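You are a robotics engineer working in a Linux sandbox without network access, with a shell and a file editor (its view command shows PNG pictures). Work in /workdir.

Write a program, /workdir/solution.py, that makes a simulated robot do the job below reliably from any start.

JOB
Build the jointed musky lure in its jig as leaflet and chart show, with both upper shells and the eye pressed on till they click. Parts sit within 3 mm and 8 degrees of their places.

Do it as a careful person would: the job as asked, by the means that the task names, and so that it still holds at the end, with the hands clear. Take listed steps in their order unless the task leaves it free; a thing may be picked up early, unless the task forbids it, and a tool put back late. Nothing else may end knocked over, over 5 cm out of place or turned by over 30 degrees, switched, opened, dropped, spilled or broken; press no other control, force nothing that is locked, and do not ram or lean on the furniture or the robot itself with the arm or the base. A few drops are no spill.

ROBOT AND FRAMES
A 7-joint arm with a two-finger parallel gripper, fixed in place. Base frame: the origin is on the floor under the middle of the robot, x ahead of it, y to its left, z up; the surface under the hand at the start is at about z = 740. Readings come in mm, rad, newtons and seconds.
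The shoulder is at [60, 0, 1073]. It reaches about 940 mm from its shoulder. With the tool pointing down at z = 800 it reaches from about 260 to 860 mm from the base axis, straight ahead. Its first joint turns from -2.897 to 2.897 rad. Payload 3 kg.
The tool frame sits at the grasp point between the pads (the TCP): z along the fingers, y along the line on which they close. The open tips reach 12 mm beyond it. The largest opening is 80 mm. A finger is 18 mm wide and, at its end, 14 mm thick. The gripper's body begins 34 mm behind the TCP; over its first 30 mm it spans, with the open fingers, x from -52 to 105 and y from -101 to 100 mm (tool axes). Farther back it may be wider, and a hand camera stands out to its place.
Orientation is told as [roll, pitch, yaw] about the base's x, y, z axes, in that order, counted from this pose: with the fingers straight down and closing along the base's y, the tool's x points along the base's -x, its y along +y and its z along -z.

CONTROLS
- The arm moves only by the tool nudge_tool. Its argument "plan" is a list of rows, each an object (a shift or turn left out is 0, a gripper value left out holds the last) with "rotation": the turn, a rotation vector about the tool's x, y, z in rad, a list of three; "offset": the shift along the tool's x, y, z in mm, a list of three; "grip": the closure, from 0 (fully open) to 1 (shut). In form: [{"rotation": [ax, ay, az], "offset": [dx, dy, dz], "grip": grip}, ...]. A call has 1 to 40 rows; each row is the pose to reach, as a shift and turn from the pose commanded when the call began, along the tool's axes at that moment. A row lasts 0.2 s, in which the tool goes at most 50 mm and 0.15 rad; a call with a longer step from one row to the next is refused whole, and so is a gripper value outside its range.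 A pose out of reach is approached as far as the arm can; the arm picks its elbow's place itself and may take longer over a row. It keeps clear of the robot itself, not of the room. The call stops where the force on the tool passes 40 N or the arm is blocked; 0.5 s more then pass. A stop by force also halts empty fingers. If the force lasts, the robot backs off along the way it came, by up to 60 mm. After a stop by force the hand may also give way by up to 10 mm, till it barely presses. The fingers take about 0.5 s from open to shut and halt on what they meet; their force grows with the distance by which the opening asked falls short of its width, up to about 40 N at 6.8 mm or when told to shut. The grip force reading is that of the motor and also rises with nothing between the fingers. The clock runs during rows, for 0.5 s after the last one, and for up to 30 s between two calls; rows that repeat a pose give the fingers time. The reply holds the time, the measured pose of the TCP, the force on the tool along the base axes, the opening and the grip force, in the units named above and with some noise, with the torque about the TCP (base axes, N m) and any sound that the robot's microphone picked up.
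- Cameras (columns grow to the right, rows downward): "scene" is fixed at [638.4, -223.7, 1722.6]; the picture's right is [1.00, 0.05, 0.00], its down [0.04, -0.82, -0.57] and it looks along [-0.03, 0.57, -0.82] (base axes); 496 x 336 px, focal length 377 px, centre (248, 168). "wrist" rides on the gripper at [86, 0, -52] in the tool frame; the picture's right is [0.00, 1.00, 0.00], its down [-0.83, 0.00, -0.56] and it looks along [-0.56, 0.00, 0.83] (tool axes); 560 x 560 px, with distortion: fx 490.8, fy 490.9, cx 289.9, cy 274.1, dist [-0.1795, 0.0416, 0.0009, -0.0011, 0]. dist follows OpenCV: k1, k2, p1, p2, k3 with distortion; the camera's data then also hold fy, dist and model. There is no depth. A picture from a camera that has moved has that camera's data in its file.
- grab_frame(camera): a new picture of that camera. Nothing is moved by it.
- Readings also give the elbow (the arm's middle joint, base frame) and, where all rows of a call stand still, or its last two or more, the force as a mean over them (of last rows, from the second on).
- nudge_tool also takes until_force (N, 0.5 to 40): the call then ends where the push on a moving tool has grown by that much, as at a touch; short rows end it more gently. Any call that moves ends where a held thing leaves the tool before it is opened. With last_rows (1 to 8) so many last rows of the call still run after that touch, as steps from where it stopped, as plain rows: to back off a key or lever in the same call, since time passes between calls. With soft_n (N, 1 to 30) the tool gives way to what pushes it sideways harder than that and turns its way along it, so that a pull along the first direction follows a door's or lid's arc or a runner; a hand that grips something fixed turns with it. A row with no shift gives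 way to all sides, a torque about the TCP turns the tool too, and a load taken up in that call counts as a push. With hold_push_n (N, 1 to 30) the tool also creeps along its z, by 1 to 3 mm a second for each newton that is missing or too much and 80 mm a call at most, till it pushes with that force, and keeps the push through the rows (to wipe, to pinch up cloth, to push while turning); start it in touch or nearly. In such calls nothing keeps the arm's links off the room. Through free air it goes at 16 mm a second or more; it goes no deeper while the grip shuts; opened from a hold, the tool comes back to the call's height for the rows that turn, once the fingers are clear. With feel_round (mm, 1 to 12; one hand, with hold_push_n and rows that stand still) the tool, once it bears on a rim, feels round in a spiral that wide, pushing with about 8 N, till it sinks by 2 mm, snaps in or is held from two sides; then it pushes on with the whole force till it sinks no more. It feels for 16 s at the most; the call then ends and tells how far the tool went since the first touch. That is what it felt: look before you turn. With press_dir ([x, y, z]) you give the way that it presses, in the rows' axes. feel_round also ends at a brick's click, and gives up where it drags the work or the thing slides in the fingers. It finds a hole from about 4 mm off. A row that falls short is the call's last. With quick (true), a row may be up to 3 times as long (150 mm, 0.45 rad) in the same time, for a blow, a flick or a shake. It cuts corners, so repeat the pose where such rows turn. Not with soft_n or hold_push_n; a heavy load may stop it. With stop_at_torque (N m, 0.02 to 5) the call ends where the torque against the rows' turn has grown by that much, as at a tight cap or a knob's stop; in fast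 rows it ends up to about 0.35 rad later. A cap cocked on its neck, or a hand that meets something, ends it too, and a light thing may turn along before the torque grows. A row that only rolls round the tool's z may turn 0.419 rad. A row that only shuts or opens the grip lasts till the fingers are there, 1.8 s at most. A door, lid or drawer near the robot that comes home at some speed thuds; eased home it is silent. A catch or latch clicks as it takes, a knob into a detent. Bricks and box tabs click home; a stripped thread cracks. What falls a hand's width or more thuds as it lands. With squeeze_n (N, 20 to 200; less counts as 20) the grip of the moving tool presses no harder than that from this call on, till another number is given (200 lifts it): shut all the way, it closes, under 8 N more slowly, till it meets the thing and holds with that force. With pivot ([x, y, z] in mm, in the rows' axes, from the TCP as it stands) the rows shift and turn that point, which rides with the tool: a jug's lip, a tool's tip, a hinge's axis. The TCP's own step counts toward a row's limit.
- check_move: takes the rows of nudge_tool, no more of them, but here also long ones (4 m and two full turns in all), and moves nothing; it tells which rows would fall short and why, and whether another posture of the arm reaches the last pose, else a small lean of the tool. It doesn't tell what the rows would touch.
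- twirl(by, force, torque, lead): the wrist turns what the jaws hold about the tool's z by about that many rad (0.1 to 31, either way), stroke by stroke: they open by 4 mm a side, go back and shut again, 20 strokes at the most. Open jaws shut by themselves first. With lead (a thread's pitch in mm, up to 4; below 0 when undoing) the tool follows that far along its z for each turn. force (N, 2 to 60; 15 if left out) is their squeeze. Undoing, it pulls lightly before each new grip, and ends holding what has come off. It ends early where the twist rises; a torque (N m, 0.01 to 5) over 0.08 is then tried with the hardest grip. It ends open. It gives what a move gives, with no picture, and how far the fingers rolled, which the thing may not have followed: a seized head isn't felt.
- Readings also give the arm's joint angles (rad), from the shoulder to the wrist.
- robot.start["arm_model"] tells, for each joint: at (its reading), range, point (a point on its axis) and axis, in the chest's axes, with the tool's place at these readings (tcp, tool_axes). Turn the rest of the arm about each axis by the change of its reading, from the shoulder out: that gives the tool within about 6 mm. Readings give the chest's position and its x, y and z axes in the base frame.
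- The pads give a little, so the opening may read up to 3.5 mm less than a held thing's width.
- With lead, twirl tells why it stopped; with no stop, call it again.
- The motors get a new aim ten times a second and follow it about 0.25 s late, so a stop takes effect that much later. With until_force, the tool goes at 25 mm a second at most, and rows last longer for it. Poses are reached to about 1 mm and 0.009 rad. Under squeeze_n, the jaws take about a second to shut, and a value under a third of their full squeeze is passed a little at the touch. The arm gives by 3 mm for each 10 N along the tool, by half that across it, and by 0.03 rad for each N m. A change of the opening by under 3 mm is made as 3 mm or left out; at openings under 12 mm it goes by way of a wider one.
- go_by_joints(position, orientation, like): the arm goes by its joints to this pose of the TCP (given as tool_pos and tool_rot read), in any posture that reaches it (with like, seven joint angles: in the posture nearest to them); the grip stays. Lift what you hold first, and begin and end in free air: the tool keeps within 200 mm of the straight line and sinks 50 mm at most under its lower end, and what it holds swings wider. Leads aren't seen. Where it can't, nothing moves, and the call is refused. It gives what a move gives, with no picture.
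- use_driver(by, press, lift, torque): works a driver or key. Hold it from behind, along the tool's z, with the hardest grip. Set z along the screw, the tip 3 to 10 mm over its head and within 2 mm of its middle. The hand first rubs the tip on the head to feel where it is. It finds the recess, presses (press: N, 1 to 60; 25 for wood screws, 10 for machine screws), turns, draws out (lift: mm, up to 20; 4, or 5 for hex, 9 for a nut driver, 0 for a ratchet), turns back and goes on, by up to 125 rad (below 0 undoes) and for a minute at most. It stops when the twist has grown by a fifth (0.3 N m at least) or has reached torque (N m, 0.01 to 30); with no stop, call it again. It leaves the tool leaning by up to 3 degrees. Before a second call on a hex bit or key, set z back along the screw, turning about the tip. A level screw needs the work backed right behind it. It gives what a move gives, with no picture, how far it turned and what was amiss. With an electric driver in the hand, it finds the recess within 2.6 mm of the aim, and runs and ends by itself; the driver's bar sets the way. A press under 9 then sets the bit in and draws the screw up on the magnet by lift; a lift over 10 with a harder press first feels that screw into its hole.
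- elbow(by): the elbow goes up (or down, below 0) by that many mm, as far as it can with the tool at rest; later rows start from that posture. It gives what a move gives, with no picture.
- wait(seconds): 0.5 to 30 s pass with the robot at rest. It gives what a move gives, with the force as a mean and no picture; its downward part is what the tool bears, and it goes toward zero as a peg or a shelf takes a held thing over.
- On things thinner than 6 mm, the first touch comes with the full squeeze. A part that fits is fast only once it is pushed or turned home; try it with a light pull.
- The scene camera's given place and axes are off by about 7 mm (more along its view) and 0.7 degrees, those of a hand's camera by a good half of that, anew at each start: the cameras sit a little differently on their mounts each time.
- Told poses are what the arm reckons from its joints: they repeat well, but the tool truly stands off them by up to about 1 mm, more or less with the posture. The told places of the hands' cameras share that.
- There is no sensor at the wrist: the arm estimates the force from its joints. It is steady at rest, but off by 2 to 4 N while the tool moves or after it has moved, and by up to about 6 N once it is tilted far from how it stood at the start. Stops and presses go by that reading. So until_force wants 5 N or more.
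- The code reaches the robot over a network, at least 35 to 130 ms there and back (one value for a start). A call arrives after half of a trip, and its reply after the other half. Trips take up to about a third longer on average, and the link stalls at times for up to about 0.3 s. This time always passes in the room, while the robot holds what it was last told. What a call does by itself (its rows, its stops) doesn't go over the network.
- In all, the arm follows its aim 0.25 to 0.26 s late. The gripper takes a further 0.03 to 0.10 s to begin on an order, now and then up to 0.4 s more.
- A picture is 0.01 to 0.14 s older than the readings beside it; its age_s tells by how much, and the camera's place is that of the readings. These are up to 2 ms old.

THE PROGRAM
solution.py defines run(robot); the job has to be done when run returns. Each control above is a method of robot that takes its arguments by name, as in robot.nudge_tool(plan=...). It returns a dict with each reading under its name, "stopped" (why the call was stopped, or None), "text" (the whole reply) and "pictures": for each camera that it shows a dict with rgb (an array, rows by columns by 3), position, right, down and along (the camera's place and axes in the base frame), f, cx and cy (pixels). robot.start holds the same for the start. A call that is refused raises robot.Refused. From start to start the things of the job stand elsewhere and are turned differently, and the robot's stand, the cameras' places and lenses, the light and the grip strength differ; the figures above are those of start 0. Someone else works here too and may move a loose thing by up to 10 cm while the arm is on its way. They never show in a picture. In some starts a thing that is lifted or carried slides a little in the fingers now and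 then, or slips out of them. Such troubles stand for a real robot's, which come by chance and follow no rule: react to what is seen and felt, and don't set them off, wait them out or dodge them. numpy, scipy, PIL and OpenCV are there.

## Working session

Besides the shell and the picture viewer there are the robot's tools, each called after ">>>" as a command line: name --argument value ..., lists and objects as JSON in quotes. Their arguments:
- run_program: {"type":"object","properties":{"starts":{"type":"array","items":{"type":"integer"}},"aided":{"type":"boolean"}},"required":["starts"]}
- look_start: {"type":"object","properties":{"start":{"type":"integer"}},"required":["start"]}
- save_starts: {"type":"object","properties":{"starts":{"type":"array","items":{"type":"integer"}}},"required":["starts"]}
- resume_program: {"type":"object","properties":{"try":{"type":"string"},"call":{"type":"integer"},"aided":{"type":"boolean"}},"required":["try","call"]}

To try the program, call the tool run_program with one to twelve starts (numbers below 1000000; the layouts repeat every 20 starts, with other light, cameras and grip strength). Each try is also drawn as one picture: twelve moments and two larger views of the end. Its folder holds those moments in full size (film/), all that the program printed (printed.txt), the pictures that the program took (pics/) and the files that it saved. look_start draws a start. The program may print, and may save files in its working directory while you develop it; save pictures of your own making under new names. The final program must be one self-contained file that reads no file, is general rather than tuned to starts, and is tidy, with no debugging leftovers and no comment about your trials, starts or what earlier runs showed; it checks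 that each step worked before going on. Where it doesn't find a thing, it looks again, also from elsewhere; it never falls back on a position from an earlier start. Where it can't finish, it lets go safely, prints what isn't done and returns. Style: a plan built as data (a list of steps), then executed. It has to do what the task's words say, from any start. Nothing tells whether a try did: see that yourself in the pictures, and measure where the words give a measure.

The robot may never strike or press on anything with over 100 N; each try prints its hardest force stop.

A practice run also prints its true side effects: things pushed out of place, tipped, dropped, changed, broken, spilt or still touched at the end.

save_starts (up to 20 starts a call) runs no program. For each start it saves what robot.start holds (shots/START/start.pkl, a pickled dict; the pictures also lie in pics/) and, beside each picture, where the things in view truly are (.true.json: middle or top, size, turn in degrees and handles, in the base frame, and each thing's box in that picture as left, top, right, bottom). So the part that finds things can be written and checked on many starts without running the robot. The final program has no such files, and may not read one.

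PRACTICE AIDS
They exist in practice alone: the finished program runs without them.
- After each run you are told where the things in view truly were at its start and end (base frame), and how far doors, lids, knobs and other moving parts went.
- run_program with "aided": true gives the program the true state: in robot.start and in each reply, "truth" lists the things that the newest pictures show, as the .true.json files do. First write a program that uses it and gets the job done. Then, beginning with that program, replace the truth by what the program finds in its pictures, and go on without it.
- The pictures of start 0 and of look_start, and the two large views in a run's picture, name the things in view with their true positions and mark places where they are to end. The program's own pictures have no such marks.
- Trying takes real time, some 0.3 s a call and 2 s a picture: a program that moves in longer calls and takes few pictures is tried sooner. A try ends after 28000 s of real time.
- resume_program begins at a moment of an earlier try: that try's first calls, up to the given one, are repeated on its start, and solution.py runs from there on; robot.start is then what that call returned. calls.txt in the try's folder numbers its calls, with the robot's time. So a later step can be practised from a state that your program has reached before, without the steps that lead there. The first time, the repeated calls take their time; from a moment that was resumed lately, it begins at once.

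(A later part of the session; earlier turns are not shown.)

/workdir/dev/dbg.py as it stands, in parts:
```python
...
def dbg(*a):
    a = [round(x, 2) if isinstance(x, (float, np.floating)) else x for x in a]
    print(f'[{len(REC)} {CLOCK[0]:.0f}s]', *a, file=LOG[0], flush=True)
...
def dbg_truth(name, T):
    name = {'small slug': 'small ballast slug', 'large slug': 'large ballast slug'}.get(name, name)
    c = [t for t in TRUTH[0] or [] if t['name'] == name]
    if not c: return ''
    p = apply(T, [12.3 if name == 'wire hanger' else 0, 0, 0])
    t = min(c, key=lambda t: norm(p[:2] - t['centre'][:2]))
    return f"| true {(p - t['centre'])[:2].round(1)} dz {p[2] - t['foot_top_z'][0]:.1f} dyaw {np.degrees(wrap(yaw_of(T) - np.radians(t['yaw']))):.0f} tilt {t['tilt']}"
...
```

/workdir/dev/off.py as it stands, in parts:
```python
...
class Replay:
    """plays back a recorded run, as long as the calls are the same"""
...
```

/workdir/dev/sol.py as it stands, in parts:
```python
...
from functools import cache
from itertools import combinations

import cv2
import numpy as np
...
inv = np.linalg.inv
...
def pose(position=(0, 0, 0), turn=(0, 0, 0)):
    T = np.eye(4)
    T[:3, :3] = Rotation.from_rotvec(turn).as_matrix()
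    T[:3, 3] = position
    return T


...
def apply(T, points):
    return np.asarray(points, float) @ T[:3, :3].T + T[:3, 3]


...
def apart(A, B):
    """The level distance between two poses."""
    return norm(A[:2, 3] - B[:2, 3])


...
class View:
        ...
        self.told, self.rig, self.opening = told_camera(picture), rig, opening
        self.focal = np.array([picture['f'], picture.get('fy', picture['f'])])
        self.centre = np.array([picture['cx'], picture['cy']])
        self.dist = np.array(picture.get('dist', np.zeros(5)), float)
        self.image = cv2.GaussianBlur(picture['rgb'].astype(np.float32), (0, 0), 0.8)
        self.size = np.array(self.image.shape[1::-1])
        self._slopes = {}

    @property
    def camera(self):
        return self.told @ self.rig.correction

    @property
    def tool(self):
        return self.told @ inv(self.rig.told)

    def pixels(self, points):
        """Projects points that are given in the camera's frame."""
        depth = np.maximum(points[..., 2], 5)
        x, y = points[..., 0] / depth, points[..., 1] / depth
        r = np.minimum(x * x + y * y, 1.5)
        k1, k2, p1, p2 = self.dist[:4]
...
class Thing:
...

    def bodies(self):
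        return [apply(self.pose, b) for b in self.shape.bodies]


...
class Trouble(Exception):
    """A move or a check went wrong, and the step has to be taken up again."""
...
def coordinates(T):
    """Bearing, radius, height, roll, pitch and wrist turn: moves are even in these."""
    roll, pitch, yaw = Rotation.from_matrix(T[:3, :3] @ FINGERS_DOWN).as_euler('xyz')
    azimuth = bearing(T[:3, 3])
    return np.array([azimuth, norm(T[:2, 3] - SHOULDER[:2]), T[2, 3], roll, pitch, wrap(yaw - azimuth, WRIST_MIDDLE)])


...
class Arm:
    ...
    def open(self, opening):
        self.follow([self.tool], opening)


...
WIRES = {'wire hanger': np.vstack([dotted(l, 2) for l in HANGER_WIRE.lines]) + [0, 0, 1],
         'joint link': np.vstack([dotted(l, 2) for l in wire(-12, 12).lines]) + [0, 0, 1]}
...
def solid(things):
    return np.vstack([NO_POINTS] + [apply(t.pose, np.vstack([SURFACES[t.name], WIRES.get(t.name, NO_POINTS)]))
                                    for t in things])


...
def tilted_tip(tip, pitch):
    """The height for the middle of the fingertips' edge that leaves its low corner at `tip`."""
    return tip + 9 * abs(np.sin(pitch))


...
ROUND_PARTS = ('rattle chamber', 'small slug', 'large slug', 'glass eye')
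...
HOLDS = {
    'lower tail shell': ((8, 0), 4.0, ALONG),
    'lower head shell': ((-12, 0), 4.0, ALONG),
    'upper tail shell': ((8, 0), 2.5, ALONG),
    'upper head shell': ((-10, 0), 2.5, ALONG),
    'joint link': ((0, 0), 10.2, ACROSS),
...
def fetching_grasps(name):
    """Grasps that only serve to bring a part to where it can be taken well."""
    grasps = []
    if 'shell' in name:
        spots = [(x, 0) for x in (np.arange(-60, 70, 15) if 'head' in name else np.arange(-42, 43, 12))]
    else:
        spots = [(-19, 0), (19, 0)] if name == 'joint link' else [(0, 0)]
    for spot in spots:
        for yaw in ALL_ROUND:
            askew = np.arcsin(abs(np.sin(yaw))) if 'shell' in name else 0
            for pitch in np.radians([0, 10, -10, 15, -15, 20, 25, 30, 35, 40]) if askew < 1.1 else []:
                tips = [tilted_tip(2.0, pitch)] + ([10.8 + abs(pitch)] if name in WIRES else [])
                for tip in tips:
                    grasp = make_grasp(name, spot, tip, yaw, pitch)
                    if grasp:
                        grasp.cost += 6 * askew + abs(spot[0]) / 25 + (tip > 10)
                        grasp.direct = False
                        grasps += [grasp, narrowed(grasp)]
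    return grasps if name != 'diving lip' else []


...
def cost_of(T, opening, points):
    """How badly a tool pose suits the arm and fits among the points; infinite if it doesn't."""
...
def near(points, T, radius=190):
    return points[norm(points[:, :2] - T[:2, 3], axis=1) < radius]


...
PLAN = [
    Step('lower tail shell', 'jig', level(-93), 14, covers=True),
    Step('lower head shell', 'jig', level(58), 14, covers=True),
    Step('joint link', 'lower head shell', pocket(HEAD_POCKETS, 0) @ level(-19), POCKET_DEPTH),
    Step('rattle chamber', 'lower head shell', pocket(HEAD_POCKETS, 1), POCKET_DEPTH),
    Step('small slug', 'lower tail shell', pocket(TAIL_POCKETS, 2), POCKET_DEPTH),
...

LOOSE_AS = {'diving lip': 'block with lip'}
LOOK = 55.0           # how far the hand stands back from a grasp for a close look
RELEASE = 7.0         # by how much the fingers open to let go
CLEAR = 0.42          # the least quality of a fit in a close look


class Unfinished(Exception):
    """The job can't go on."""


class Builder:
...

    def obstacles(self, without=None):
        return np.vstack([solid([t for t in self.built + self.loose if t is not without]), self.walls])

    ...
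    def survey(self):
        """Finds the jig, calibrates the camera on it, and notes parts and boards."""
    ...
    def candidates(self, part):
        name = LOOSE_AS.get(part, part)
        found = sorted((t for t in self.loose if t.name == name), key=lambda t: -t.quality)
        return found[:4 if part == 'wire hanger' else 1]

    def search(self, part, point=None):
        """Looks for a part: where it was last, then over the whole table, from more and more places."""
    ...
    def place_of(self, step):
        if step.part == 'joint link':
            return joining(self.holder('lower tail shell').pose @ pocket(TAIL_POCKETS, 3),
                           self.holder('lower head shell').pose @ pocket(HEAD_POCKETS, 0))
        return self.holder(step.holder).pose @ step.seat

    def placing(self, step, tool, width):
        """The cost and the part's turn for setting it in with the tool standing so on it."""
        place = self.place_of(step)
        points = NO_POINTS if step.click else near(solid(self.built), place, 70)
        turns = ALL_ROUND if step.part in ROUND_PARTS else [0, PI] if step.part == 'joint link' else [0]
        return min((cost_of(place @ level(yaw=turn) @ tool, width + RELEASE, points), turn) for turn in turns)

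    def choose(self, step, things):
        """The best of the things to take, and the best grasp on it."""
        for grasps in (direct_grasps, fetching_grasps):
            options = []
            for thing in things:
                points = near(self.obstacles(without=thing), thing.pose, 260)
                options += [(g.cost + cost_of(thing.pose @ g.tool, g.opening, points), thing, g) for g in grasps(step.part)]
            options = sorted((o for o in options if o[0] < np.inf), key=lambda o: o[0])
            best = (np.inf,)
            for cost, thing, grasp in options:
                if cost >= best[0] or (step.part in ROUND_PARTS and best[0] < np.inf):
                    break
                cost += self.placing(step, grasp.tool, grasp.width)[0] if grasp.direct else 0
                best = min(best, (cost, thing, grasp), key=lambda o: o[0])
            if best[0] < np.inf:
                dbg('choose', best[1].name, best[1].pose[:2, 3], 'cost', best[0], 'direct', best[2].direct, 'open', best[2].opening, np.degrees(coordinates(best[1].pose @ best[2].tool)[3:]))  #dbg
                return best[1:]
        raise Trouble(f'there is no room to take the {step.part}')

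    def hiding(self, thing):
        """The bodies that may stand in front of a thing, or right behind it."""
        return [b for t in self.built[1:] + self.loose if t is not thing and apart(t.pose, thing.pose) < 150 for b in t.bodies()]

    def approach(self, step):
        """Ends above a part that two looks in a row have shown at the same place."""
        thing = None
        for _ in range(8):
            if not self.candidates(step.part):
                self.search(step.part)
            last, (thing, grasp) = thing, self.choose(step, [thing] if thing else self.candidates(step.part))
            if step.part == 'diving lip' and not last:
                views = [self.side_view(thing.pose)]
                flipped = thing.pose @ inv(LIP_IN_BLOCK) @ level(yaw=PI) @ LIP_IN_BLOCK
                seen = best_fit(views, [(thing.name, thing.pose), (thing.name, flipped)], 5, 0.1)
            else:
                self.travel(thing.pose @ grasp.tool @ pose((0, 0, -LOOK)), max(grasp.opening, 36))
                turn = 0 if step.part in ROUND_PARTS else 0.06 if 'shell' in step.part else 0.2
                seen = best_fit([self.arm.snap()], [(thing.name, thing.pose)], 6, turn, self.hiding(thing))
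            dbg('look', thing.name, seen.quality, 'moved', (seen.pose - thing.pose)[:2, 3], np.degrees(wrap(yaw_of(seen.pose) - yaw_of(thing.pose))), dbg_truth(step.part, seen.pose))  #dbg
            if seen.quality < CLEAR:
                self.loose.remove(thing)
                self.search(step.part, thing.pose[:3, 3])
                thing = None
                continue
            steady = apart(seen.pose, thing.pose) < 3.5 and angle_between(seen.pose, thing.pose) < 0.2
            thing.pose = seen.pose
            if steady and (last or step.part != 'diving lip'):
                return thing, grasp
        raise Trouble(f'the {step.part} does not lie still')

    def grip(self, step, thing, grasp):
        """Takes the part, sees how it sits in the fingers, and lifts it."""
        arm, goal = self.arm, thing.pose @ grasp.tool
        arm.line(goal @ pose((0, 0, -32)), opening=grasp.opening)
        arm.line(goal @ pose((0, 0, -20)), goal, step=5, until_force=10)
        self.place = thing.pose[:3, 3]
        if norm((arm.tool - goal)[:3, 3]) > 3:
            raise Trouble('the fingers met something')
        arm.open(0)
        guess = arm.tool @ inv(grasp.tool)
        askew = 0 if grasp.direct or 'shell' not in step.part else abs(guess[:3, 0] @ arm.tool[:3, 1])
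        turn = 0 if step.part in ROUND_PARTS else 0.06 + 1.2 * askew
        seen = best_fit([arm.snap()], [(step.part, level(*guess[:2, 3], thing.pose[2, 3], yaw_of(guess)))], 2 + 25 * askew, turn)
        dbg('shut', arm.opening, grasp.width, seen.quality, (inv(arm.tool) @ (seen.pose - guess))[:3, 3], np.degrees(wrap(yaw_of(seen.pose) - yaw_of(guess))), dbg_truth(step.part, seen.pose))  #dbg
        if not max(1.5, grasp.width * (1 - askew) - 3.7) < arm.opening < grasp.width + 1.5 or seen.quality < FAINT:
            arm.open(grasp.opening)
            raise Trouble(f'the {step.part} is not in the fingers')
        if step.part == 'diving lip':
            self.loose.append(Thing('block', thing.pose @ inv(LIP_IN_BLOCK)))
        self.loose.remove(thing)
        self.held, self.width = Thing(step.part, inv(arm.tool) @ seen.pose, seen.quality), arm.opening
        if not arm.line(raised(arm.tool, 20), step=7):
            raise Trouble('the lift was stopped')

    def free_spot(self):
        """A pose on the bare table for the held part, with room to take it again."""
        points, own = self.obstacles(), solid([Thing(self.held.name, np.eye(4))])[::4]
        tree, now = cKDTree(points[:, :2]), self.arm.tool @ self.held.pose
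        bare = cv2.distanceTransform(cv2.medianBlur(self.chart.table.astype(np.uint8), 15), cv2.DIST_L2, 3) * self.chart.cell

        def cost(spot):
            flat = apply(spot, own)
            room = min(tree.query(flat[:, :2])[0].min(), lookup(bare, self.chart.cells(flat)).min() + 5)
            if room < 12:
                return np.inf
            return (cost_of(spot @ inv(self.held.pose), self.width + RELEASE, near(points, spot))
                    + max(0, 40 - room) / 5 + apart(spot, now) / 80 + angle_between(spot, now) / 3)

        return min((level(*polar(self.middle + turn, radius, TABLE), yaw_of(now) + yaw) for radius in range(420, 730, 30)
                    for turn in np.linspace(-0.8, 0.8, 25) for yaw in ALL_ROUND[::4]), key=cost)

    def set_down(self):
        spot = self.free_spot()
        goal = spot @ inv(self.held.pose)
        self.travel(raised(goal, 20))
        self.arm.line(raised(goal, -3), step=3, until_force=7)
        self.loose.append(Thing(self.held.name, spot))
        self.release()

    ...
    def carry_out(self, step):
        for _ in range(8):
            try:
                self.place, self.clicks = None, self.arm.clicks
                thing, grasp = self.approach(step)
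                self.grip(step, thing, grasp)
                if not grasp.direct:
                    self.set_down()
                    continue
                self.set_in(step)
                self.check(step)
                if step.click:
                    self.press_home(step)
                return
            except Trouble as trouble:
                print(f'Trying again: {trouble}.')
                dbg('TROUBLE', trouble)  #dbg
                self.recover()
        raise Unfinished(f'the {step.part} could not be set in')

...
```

View /workdir/dev/a.png

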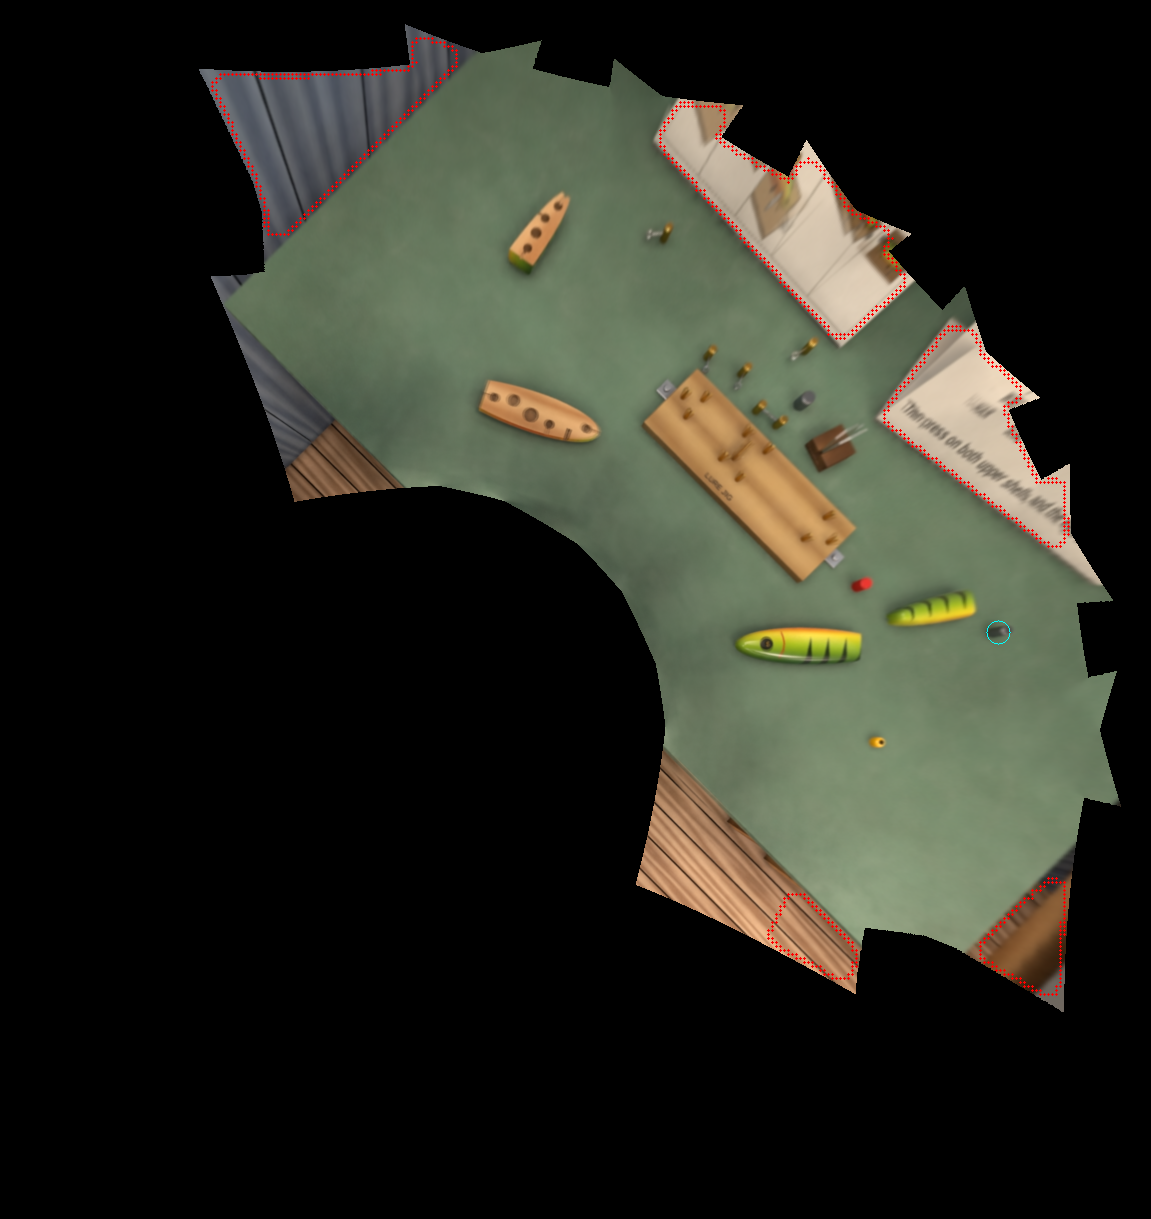

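```bash
cd /workdir && python3 - <<'EOF'
p='src/3_find.py'; s=open(p).read()
s=s.replace('''    def bodies(self):
        return [apply(self.pose, b)''','''    @property
    def part(self):
        return 'diving lip' if self.name == 'block with lip' else self.name

    def bodies(self):
        return [apply(self.pose, b)''')
open(p,'w').write(s)
p='src/6_job.py'; s=open(p).read()
s=s.replace("LOOSE_AS = {'diving lip': 'block with lip'}\n","")
s=s.replace('''        name = LOOSE_AS.get(part, part)
        found = sorted((t for t in self.loose if t.name == name), key=lambda t: -t.quality)''','''        found = sorted((t for t in self.loose if t.part == part), key=lambda t: -t.quality)''')
s=s.replace('''    def obstacles(self, without=None):
        return np.vstack([solid([t for t in self.built + self.loose if t is not without]), self.walls])''','''    def obstacles(self, *without):
        return np.vstack([solid([t for t in self.built + self.loose if t not in without]), self.walls])''')
old=s[s.index("    def choose(self"):s.index("    def hiding(self")]
s=s.replace(old,'''    def options(self, thing, grasps, *ignored):
        points = near(self.obstacles(thing, *ignored), thing.pose, 260)
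        costed = [(g.cost + cost_of(thing.pose @ g.tool, g.opening, points), thing, g) for g in grasps(thing.part)]
        return [option for option in costed if option[0] < np.inf]

    def choose(self, step, things):
        """The best thing to take and the grasp on it: to set it in, to fetch it, or to clear the way to it."""
        options = [o for t in things if t.part == step.part for o in self.options(t, direct_grasps)]
        options = sorted(options, key=cheapest)[:1 if step.part in ROUND_PARTS else None]
        options = [(cost + self.placing(step, g.tool, g.width)[0], t, g) for cost, t, g in options]
        options = [o for o in options if o[0] < np.inf] or [o for t in things for o in self.options(t, fetching_grasps)]
        for other in sorted(self.loose, key=lambda t: apart(t.pose, things[0].pose))[1:4]:
            if not options and other.name in HOLDS and any(self.options(things[0], g, other) for g in (direct_grasps, fetching_grasps)):
                options = self.options(other, fetching_grasps)
        if not options:
            raise Trouble(f'there is no room to take the {step.part}')
        best = min(options, key=cheapest)  #dbg
        dbg('choose', best[1].name, best[1].pose[:2, 3], 'cost', best[0], 'direct', best[2].direct, 'open', best[2].opening, np.degrees(coordinates(best[1].pose @ best[2].tool)[3:]))  #dbg
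        return min(options, key=cheapest)[1:]

''')
s=s.replace("\n\nclass Unfinished","\ncheapest = itemgetter(0)\n\n\nclass Unfinished").replace("close look\n\ncheapest","close look\ncheapest")
a=s.index("    def approach(self"); b=s.index("    def free_spot(self")
body=s[a:b]
body=body.replace("if step.part == 'diving lip' and not last","if thing.part == 'diving lip' and not last").replace("turn = 0 if step.part in ROUND_PARTS else 0.06 if 'shell' in step.part","turn = 0 if thing.part in ROUND_PARTS else 0.06 if 'shell' in thing.part")
body=body.replace("dbg_truth(step.part","dbg_truth(thing.part").replace("self.search(step.part, thing.pose","self.search(thing.part, thing.pose").replace("(last or step.part !=","(last or thing.part !=")
g=body.index("    def grip(self")
body=body[:g]+body[g:].replace("step.part","thing.part").replace("def grip(self, step, thing","def grip(self, thing").replace("        self.place = thing.pose[:3, 3]\n","")
s=s[:a]+body+s[b:]
s=s.replace("self.grip(step, thing","self.grip(thing").replace("self.place, self.clicks = None, self.arm.clicks","self.clicks = self.arm.clicks")
s=s.replace('''    def free_spot(self):
        """A pose on the bare table for the held part, with room to take it again."""''','''    def free_spot(self, shunned):
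        """A pose on the bare table for the held part, with room to take it again, far from the shunned things."""''')
s=s.replace("            if room < 12:","            if room < 12 or any(apart(spot, t.pose) < 220 for t in shunned):")
s=s.replace('''    def set_down(self):
        spot = self.free_spot()''','''    def set_down(self, shunned=()):
        spot = self.free_spot(shunned)''')
s=s.replace('''                    self.set_down()
                    continue''','''                    self.set_down(self.candidates(step.part)[:1] if thing.part != step.part else ())
                    continue''')
open(p,'w').write(s)
p='src/0_base.py'; s=open(p).read()
s=s.replace("from itertools import combinations\n","from itertools import combinations\nfrom operator import itemgetter\n")
open(p,'w').write(s)
p='src/5_room.py'; s=open(p).read()
s=s.replace("tips = [tilted_tip(2.0, pitch)] + ([10.8 + abs(pitch)] if name in WIRES else [])","tips = [tilted_tip(2.0, pitch)] + ([10.8 + abs(pitch)] if 'shell' not in name and name != 'glass eye' else [])")
open(p,'w').write(s)
EOF
cat > dev/t10.py <<'EOF'
from off import *
import sol
sol.dbg=lambda *a: print(*[round(x,2) if isinstance(x,float) else x for x in a]) if a[0]=='choose' and (a[4]>1 or not a[6]) else None
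for s in sys.argv[1:]:
    r=Replay(f'runs/010_start{s}'); b=Builder(r); b.survey()
    for st in PLAN:
        t0=time.time()
        try:
            th,g=b.choose(st,b.candidates(st.part))
            while not g.direct:
                b.loose.remove(th); b.held=Thing(th.part,inv(g.tool)); b.width=g.width; b.arm.tool=th.pose@g.tool
                th.pose=b.free_spot(b.candidates(st.part)[:1] if th.part!=st.part else ()); print('   to',th.pose[:2,3]); b.loose.append(th); b.held=None; th,g=b.choose(st,b.candidates(st.part))
            b.loose.remove(th)
        except Trouble as e: print('!!',e)
        b.built.append(Thing(st.part,b.place_of(st))); 
        if time.time()-t0>1: print('    cpu',round(time.time()-t0,1))
EOF
python3 dev/t10.py 16 3; ./build.sh dev/dbg.py
```

```text
choose upper tail shell [829.01 183.38] cost 0.87 direct False open 55.73 [ 0.    0.   -1.37]
   to [718.1   50.02]
choose small slug [932.28 152.22] cost 5.9 direct False open 30.84 [  0.    40.   170.01]
   to [688.96 -36.19]
    cpu 1.5
choose wire hanger [647.19 579.07] cost 1.74 direct False open 28.0 [ -0.   -15.    -7.54]
   to [443.44 609.41]
choose wire hanger [433.26 749.08] cost 3.98 direct False open 27.8 [  0.    25.   139.86]
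   to [359.02 654.97]
choose joint link [298.24 795.64] cost 1.93 direct False open 27.8 [  0.   -10.     6.16]
   to [155.95 713.58]
choose wire hanger [336.59 748.56] cost 1.98 direct True open 27.8 [  0.     5.   114.23]
choose wire hanger [358.11 813.04] cost 4.2 direct False open 27.8 [ -0.    35.   167.15]
   to [340.6  663.07]
choose upper head shell [828.9  260.72] cost 4.27 direct False open 80.0 [  0.    20.   120.39]
   to [643.21 140.95]
```

>>> run_program --starts '[0,3,16,17]' --aided true

```text
start 0: the program ran to its end; ended at 594 s after 398 calls; force stops 0; side effects: none; picture: runs/011_start0/film.png
truly, at the start (base frame, mm): lower head shell middle [226.0, 548.0, 749.0], turned 112.0 degrees; lower tail shell middle [282.0, 738.0, 749.0], turned -143.0 degrees; wire hanger middle [426.0, 308.0, 748.0], turned -179.0 degrees; joint link middle [399.0, 369.0, 748.0], turned 31.0 degrees; large ballast slug middle [804.0, 342.0, 748.0], turned -142.0 degrees; small ballast slug middle [565.0, 251.0, 748.0], turned 121.0 degrees; rattle chamber middle [571.0, 518.0, 748.0], turned -151.0 degrees; diving lip middle [731.0, 365.0, 763.0], turned -62.0 degrees; upper head shell middle [897.0, 124.0, 751.0], turned -146.0 degrees; upper tail shell middle [744.0, 210.0, 749.0], turned 29.0 degrees; glass eye middle [693.0, 294.0, 745.0], turned 48.0 degrees
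truly, at the end (base frame, mm): lower head shell middle [226.0, 548.0, 749.0], turned 112.0 degrees; lower tail shell middle [461.0, 493.0, 761.0], turned -45.0 degrees; wire hanger middle [426.0, 308.0, 748.0], turned -179.0 degrees; wire hanger middle [321.0, 469.0, 748.0], turned -102.0 degrees; joint link middle [399.0, 369.0, 748.0], turned 31.0 degrees; large ballast slug middle [804.0, 342.0, 748.0], turned -142.0 degrees; small ballast slug middle [565.0, 251.0, 748.0], turned 121.0 degrees; rattle chamber middle [571.0, 518.0, 748.0], turned -151.0 degrees; diving lip middle [731.0, 365.0, 763.0], turned -62.0 degrees; upper head shell middle [897.0, 124.0, 751.0], turned -146.0 degrees; upper tail shell middle [744.0, 210.0, 749.0], turned 29.0 degrees; glass eye middle [693.0, 294.0, 745.0], turned 48.0 degrees; slotted block middle [727.0, 363.0, 747.0], turned -62.0 degrees
Trying again: the lower tail shell does not sit in its place.
Trying again: the lower tail shell is not to be seen.
Trying again: the lower tail shell is not to be seen.
Trying again: the lower tail shell is not to be seen.
Trying again: the lower tail shell is not to be seen.
Trying again: the lower tail shell is not to be seen.
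Trying again: the lower tail shell is not to be seen.
Trying again: the lower tail shell is not to be seen.
Stopped: the lower tail shell could not be set in. Not done: lower tail shell, lower head shell, joint link, rattle chamber, small slug, large slug, wire hanger, wire hanger, wire hanger, wire hanger, diving lip, upper tail shell, upper head shell, glass eye.

start 3: the program ran to its end; ended at 1102 s after 692 calls; force stops 1, the hardest at 42 N; side effects: none; picture: runs/011_start3/film.png
truly, at the start (base frame, mm): lower head shell middle [306.0, 426.0, 749.0], turned -15.0 degrees; lower tail shell middle [230.0, 650.0, 749.0], turned -150.0 degrees; wire hanger middle [333.0, 623.0, 748.0], turned -42.0 degrees; wire hanger middle [361.0, 822.0, 748.0], turned 75.0 degrees; wire hanger middle [340.0, 735.0, 748.0], turned -70.0 degrees; joint link middle [299.0, 794.0, 748.0], turned -116.0 degrees; large ballast slug middle [424.0, 288.0, 748.0], turned -20.0 degrees; small ballast slug middle [607.0, 137.0, 748.0], turned 3.0 degrees; diving lip middle [719.0, 433.0, 763.0], turned -17.0 degrees; upper head shell middle [829.0, 259.0, 751.0], turned -56.0 degrees; upper tail shell middle [725.0, 176.0, 749.0], turned -56.0 degrees
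truly, at the end (base frame, mm): lower head shell middle [568.0, 387.0, 761.0], turned -45.0 degrees; lower tail shell middle [461.0, 494.0, 761.0], turned -45.0 degrees; wire hanger middle [441.0, 488.0, 769.0], turned -134.0 degrees; wire hanger middle [562.0, 360.0, 769.0], turned -139.0 degrees; joint link middle [502.0, 453.0, 769.0], turned 134.0 degrees; diving lip middle [575.0, 329.0, 770.0], turned -47.0 degrees; upper head shell middle [568.0, 387.0, 781.0], turned -45.0 degrees; upper tail shell middle [461.0, 494.0, 779.0], turned -45.0 degrees; slotted block middle [717.0, 429.0, 747.0], turned -17.0 degrees
Trying again: the lower tail shell is not in the fingers.
Trying again: the lower tail shell is not in the fingers.
Trying again: there is no room to take the lower head shell.
Trying again: the lower head shell is not in the fingers.
Trying again: the joint link does not go in.
Trying again: the move was stopped.
Trying again: the move was stopped.
Trying again: the wire hanger has slid in the fingers.
Trying again: the move was stopped.
Trying again: the upper head shell is not in the fingers.
Trying again: there is no room to take the upper head shell.
Trying again: the upper head shell is not in the fingers.
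Trying again: there is no room to take the upper head shell.
The lure is built.

start 16: the program ran to its end; ended at 624 s after 398 calls; force stops 0; side effects: none; picture: runs/011_start16/film.png
truly, at the start (base frame, mm): lower head shell middle [243.0, 474.0, 749.0], turned -19.0 degrees; lower tail shell middle [244.0, 745.0, 749.0], turned -126.0 degrees; wire hanger middle [634.0, 572.0, 748.0], turned -148.0 degrees; wire hanger middle [494.0, 557.0, 748.0], turned -105.0 degrees; wire hanger middle [543.0, 532.0, 748.0], turned -115.0 degrees; joint link middle [586.0, 477.0, 748.0], turned 144.0 degrees; large ballast slug middle [638.0, 498.0, 748.0], turned 116.0 degrees; small ballast slug middle [930.0, 153.0, 748.0], turned -10.0 degrees; rattle chamber middle [724.0, 223.0, 748.0], turned -6.0 degrees; diving lip middle [682.0, 430.0, 763.0], turned -63.0 degrees; upper head shell middle [629.0, 132.0, 751.0], turned 179.0 degrees; upper tail shell middle [826.0, 184.0, 749.0], turned 12.0 degrees; glass eye middle [752.0, -13.0, 745.0], turned 160.0 degrees
truly, at the end (base frame, mm): lower tail shell middle [496.0, 458.0, 761.0], turned -45.0 degrees; wire hanger middle [634.0, 572.0, 748.0], turned -148.0 degrees; wire hanger middle [543.0, 532.0, 748.0], turned -115.0 degrees; joint link middle [586.0, 477.0, 748.0], turned 144.0 degrees; large ballast slug middle [638.0, 498.0, 748.0], turned 116.0 degrees; small ballast slug middle [930.0, 153.0, 748.0], turned -10.0 degrees; rattle chamber middle [724.0, 223.0, 748.0], turned -6.0 degrees; diving lip middle [682.0, 430.0, 763.0], turned -63.0 degrees; upper head shell middle [629.0, 132.0, 751.0], turned 179.0 degrees; upper tail shell middle [826.0, 184.0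, 749.0], turned 12.0 degrees; glass eye middle [752.0, -13.0, 745.0], turned 160.0 degrees; slotted block middle [678.0, 427.0, 747.0], turned -63.0 degrees
Trying again: the lower tail shell does not sit in its place.
Trying again: the lower tail shell is not to be seen.
Trying again: the lower tail shell is not to be seen.
Trying again: the lower tail shell is not to be seen.
Trying again: the lower tail shell is not to be seen.
Trying again: the lower tail shell is not to be seen.
Trying again: the lower tail shell is not to be seen.
Trying again: the lower tail shell is not to be seen.
Stopped: the lower tail shell could not be set in. Not done: lower tail shell, lower head shell, joint link, rattle chamber, small slug, large slug, wire hanger, wire hanger, wire hanger, wire hanger, diving lip, upper tail shell, upper head shell, glass eye.

start 17: the program ran to its end; ended at 754 s after 421 calls; force stops 0; side effects: none; picture: runs/011_start17/film.png
truly, at the start (base frame, mm): lower head shell middle [314.0, 569.0, 749.0], turned -45.0 degrees; lower tail shell middle [453.0, 613.0, 749.0], turned -74.0 degrees; wire hanger middle [541.0, 650.0, 748.0], turned -12.0 degrees; wire hanger middle [268.0, 787.0, 748.0], turned 134.0 degrees; wire hanger middle [205.0, 469.0, 748.0], turned -59.0 degrees; wire hanger middle [389.0, 711.0, 748.0], turned 116.0 degrees; joint link middle [311.0, 340.0, 748.0], turned 92.0 degrees; large ballast slug middle [421.0, 316.0, 748.0], turned -122.0 degrees; small ballast slug middle [522.0, 276.0, 748.0], turned -4.0 degrees; rattle chamber middle [605.0, 526.0, 748.0], turned 123.0 degrees; diving lip middle [749.0, 359.0, 763.0], turned -26.0 degrees; upper head shell middle [754.0, -32.0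, 751.0], turned 131.0 degrees; upper tail shell middle [936.0, 125.0, 749.0], turned 118.0 degrees; glass eye middle [464.0, 231.0, 745.0], turned 143.0 degrees; slotted block middle [747.0, 355.0, 747.0], turned -26.0 degrees
truly, at the end (base frame, mm): lower head shell middle [602.0, 352.0, 761.0], turned -45.0 degrees; lower tail shell middle [496.0, 458.0, 761.0], turned -45.0 degrees; wire hanger middle [597.0, 325.0, 769.0], turned -135.0 degrees; wire hanger middle [213.0, 773.0, 746.0], turned 104.0 degrees; wire hanger middle [476.0, 452.0, 769.0], turned -135.0 degrees; wire hanger middle [461.0, 490.0, 769.0], turned 137.0 degrees; joint link middle [537.0, 418.0, 769.0], turned -44.0 degrees; large ballast slug middle [587.0, 356.0, 769.0], turned -137.0 degrees; small ballast slug middle [503.0, 446.0, 769.0], turned 42.0 degrees; rattle chamber middle [574.0, 386.0, 769.0], turned 135.0 degrees; diving lip middle [749.0, 359.0, 763.0], turned -26.0 degrees; upper head shell middle [754.0, -32.0, 751.0], turned 131.0 degrees; glass eye middle [464.0, 231.0, 745.0], turned 143.0 degrees; slotted block middle [747.0, 355.0, 747.0], turned -26.0 degrees
Trying again: the lower tail shell does not lie still.
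Trying again: the lower head shell is not in the fingers.
Trying again: the lower head shell has slid in the fingers.
Trying again: the wire hanger is not in the fingers.
Trying again: the wire hanger is not in the fingers.
Trying again: the wire hanger is not in the fingers.
Trying again: the wire hanger is not in the fingers.
Trying again: the wire hanger is not in the fingers.
Trying again: the wire hanger is not in the fingers.
Trying again: the wire hanger is not in the fingers.
Trying again: the wire hanger is not in the fingers.
Stopped: the wire hanger could not be set in. Not done: wire hanger, diving lip, upper tail shell, upper head shell, glass eye.
```

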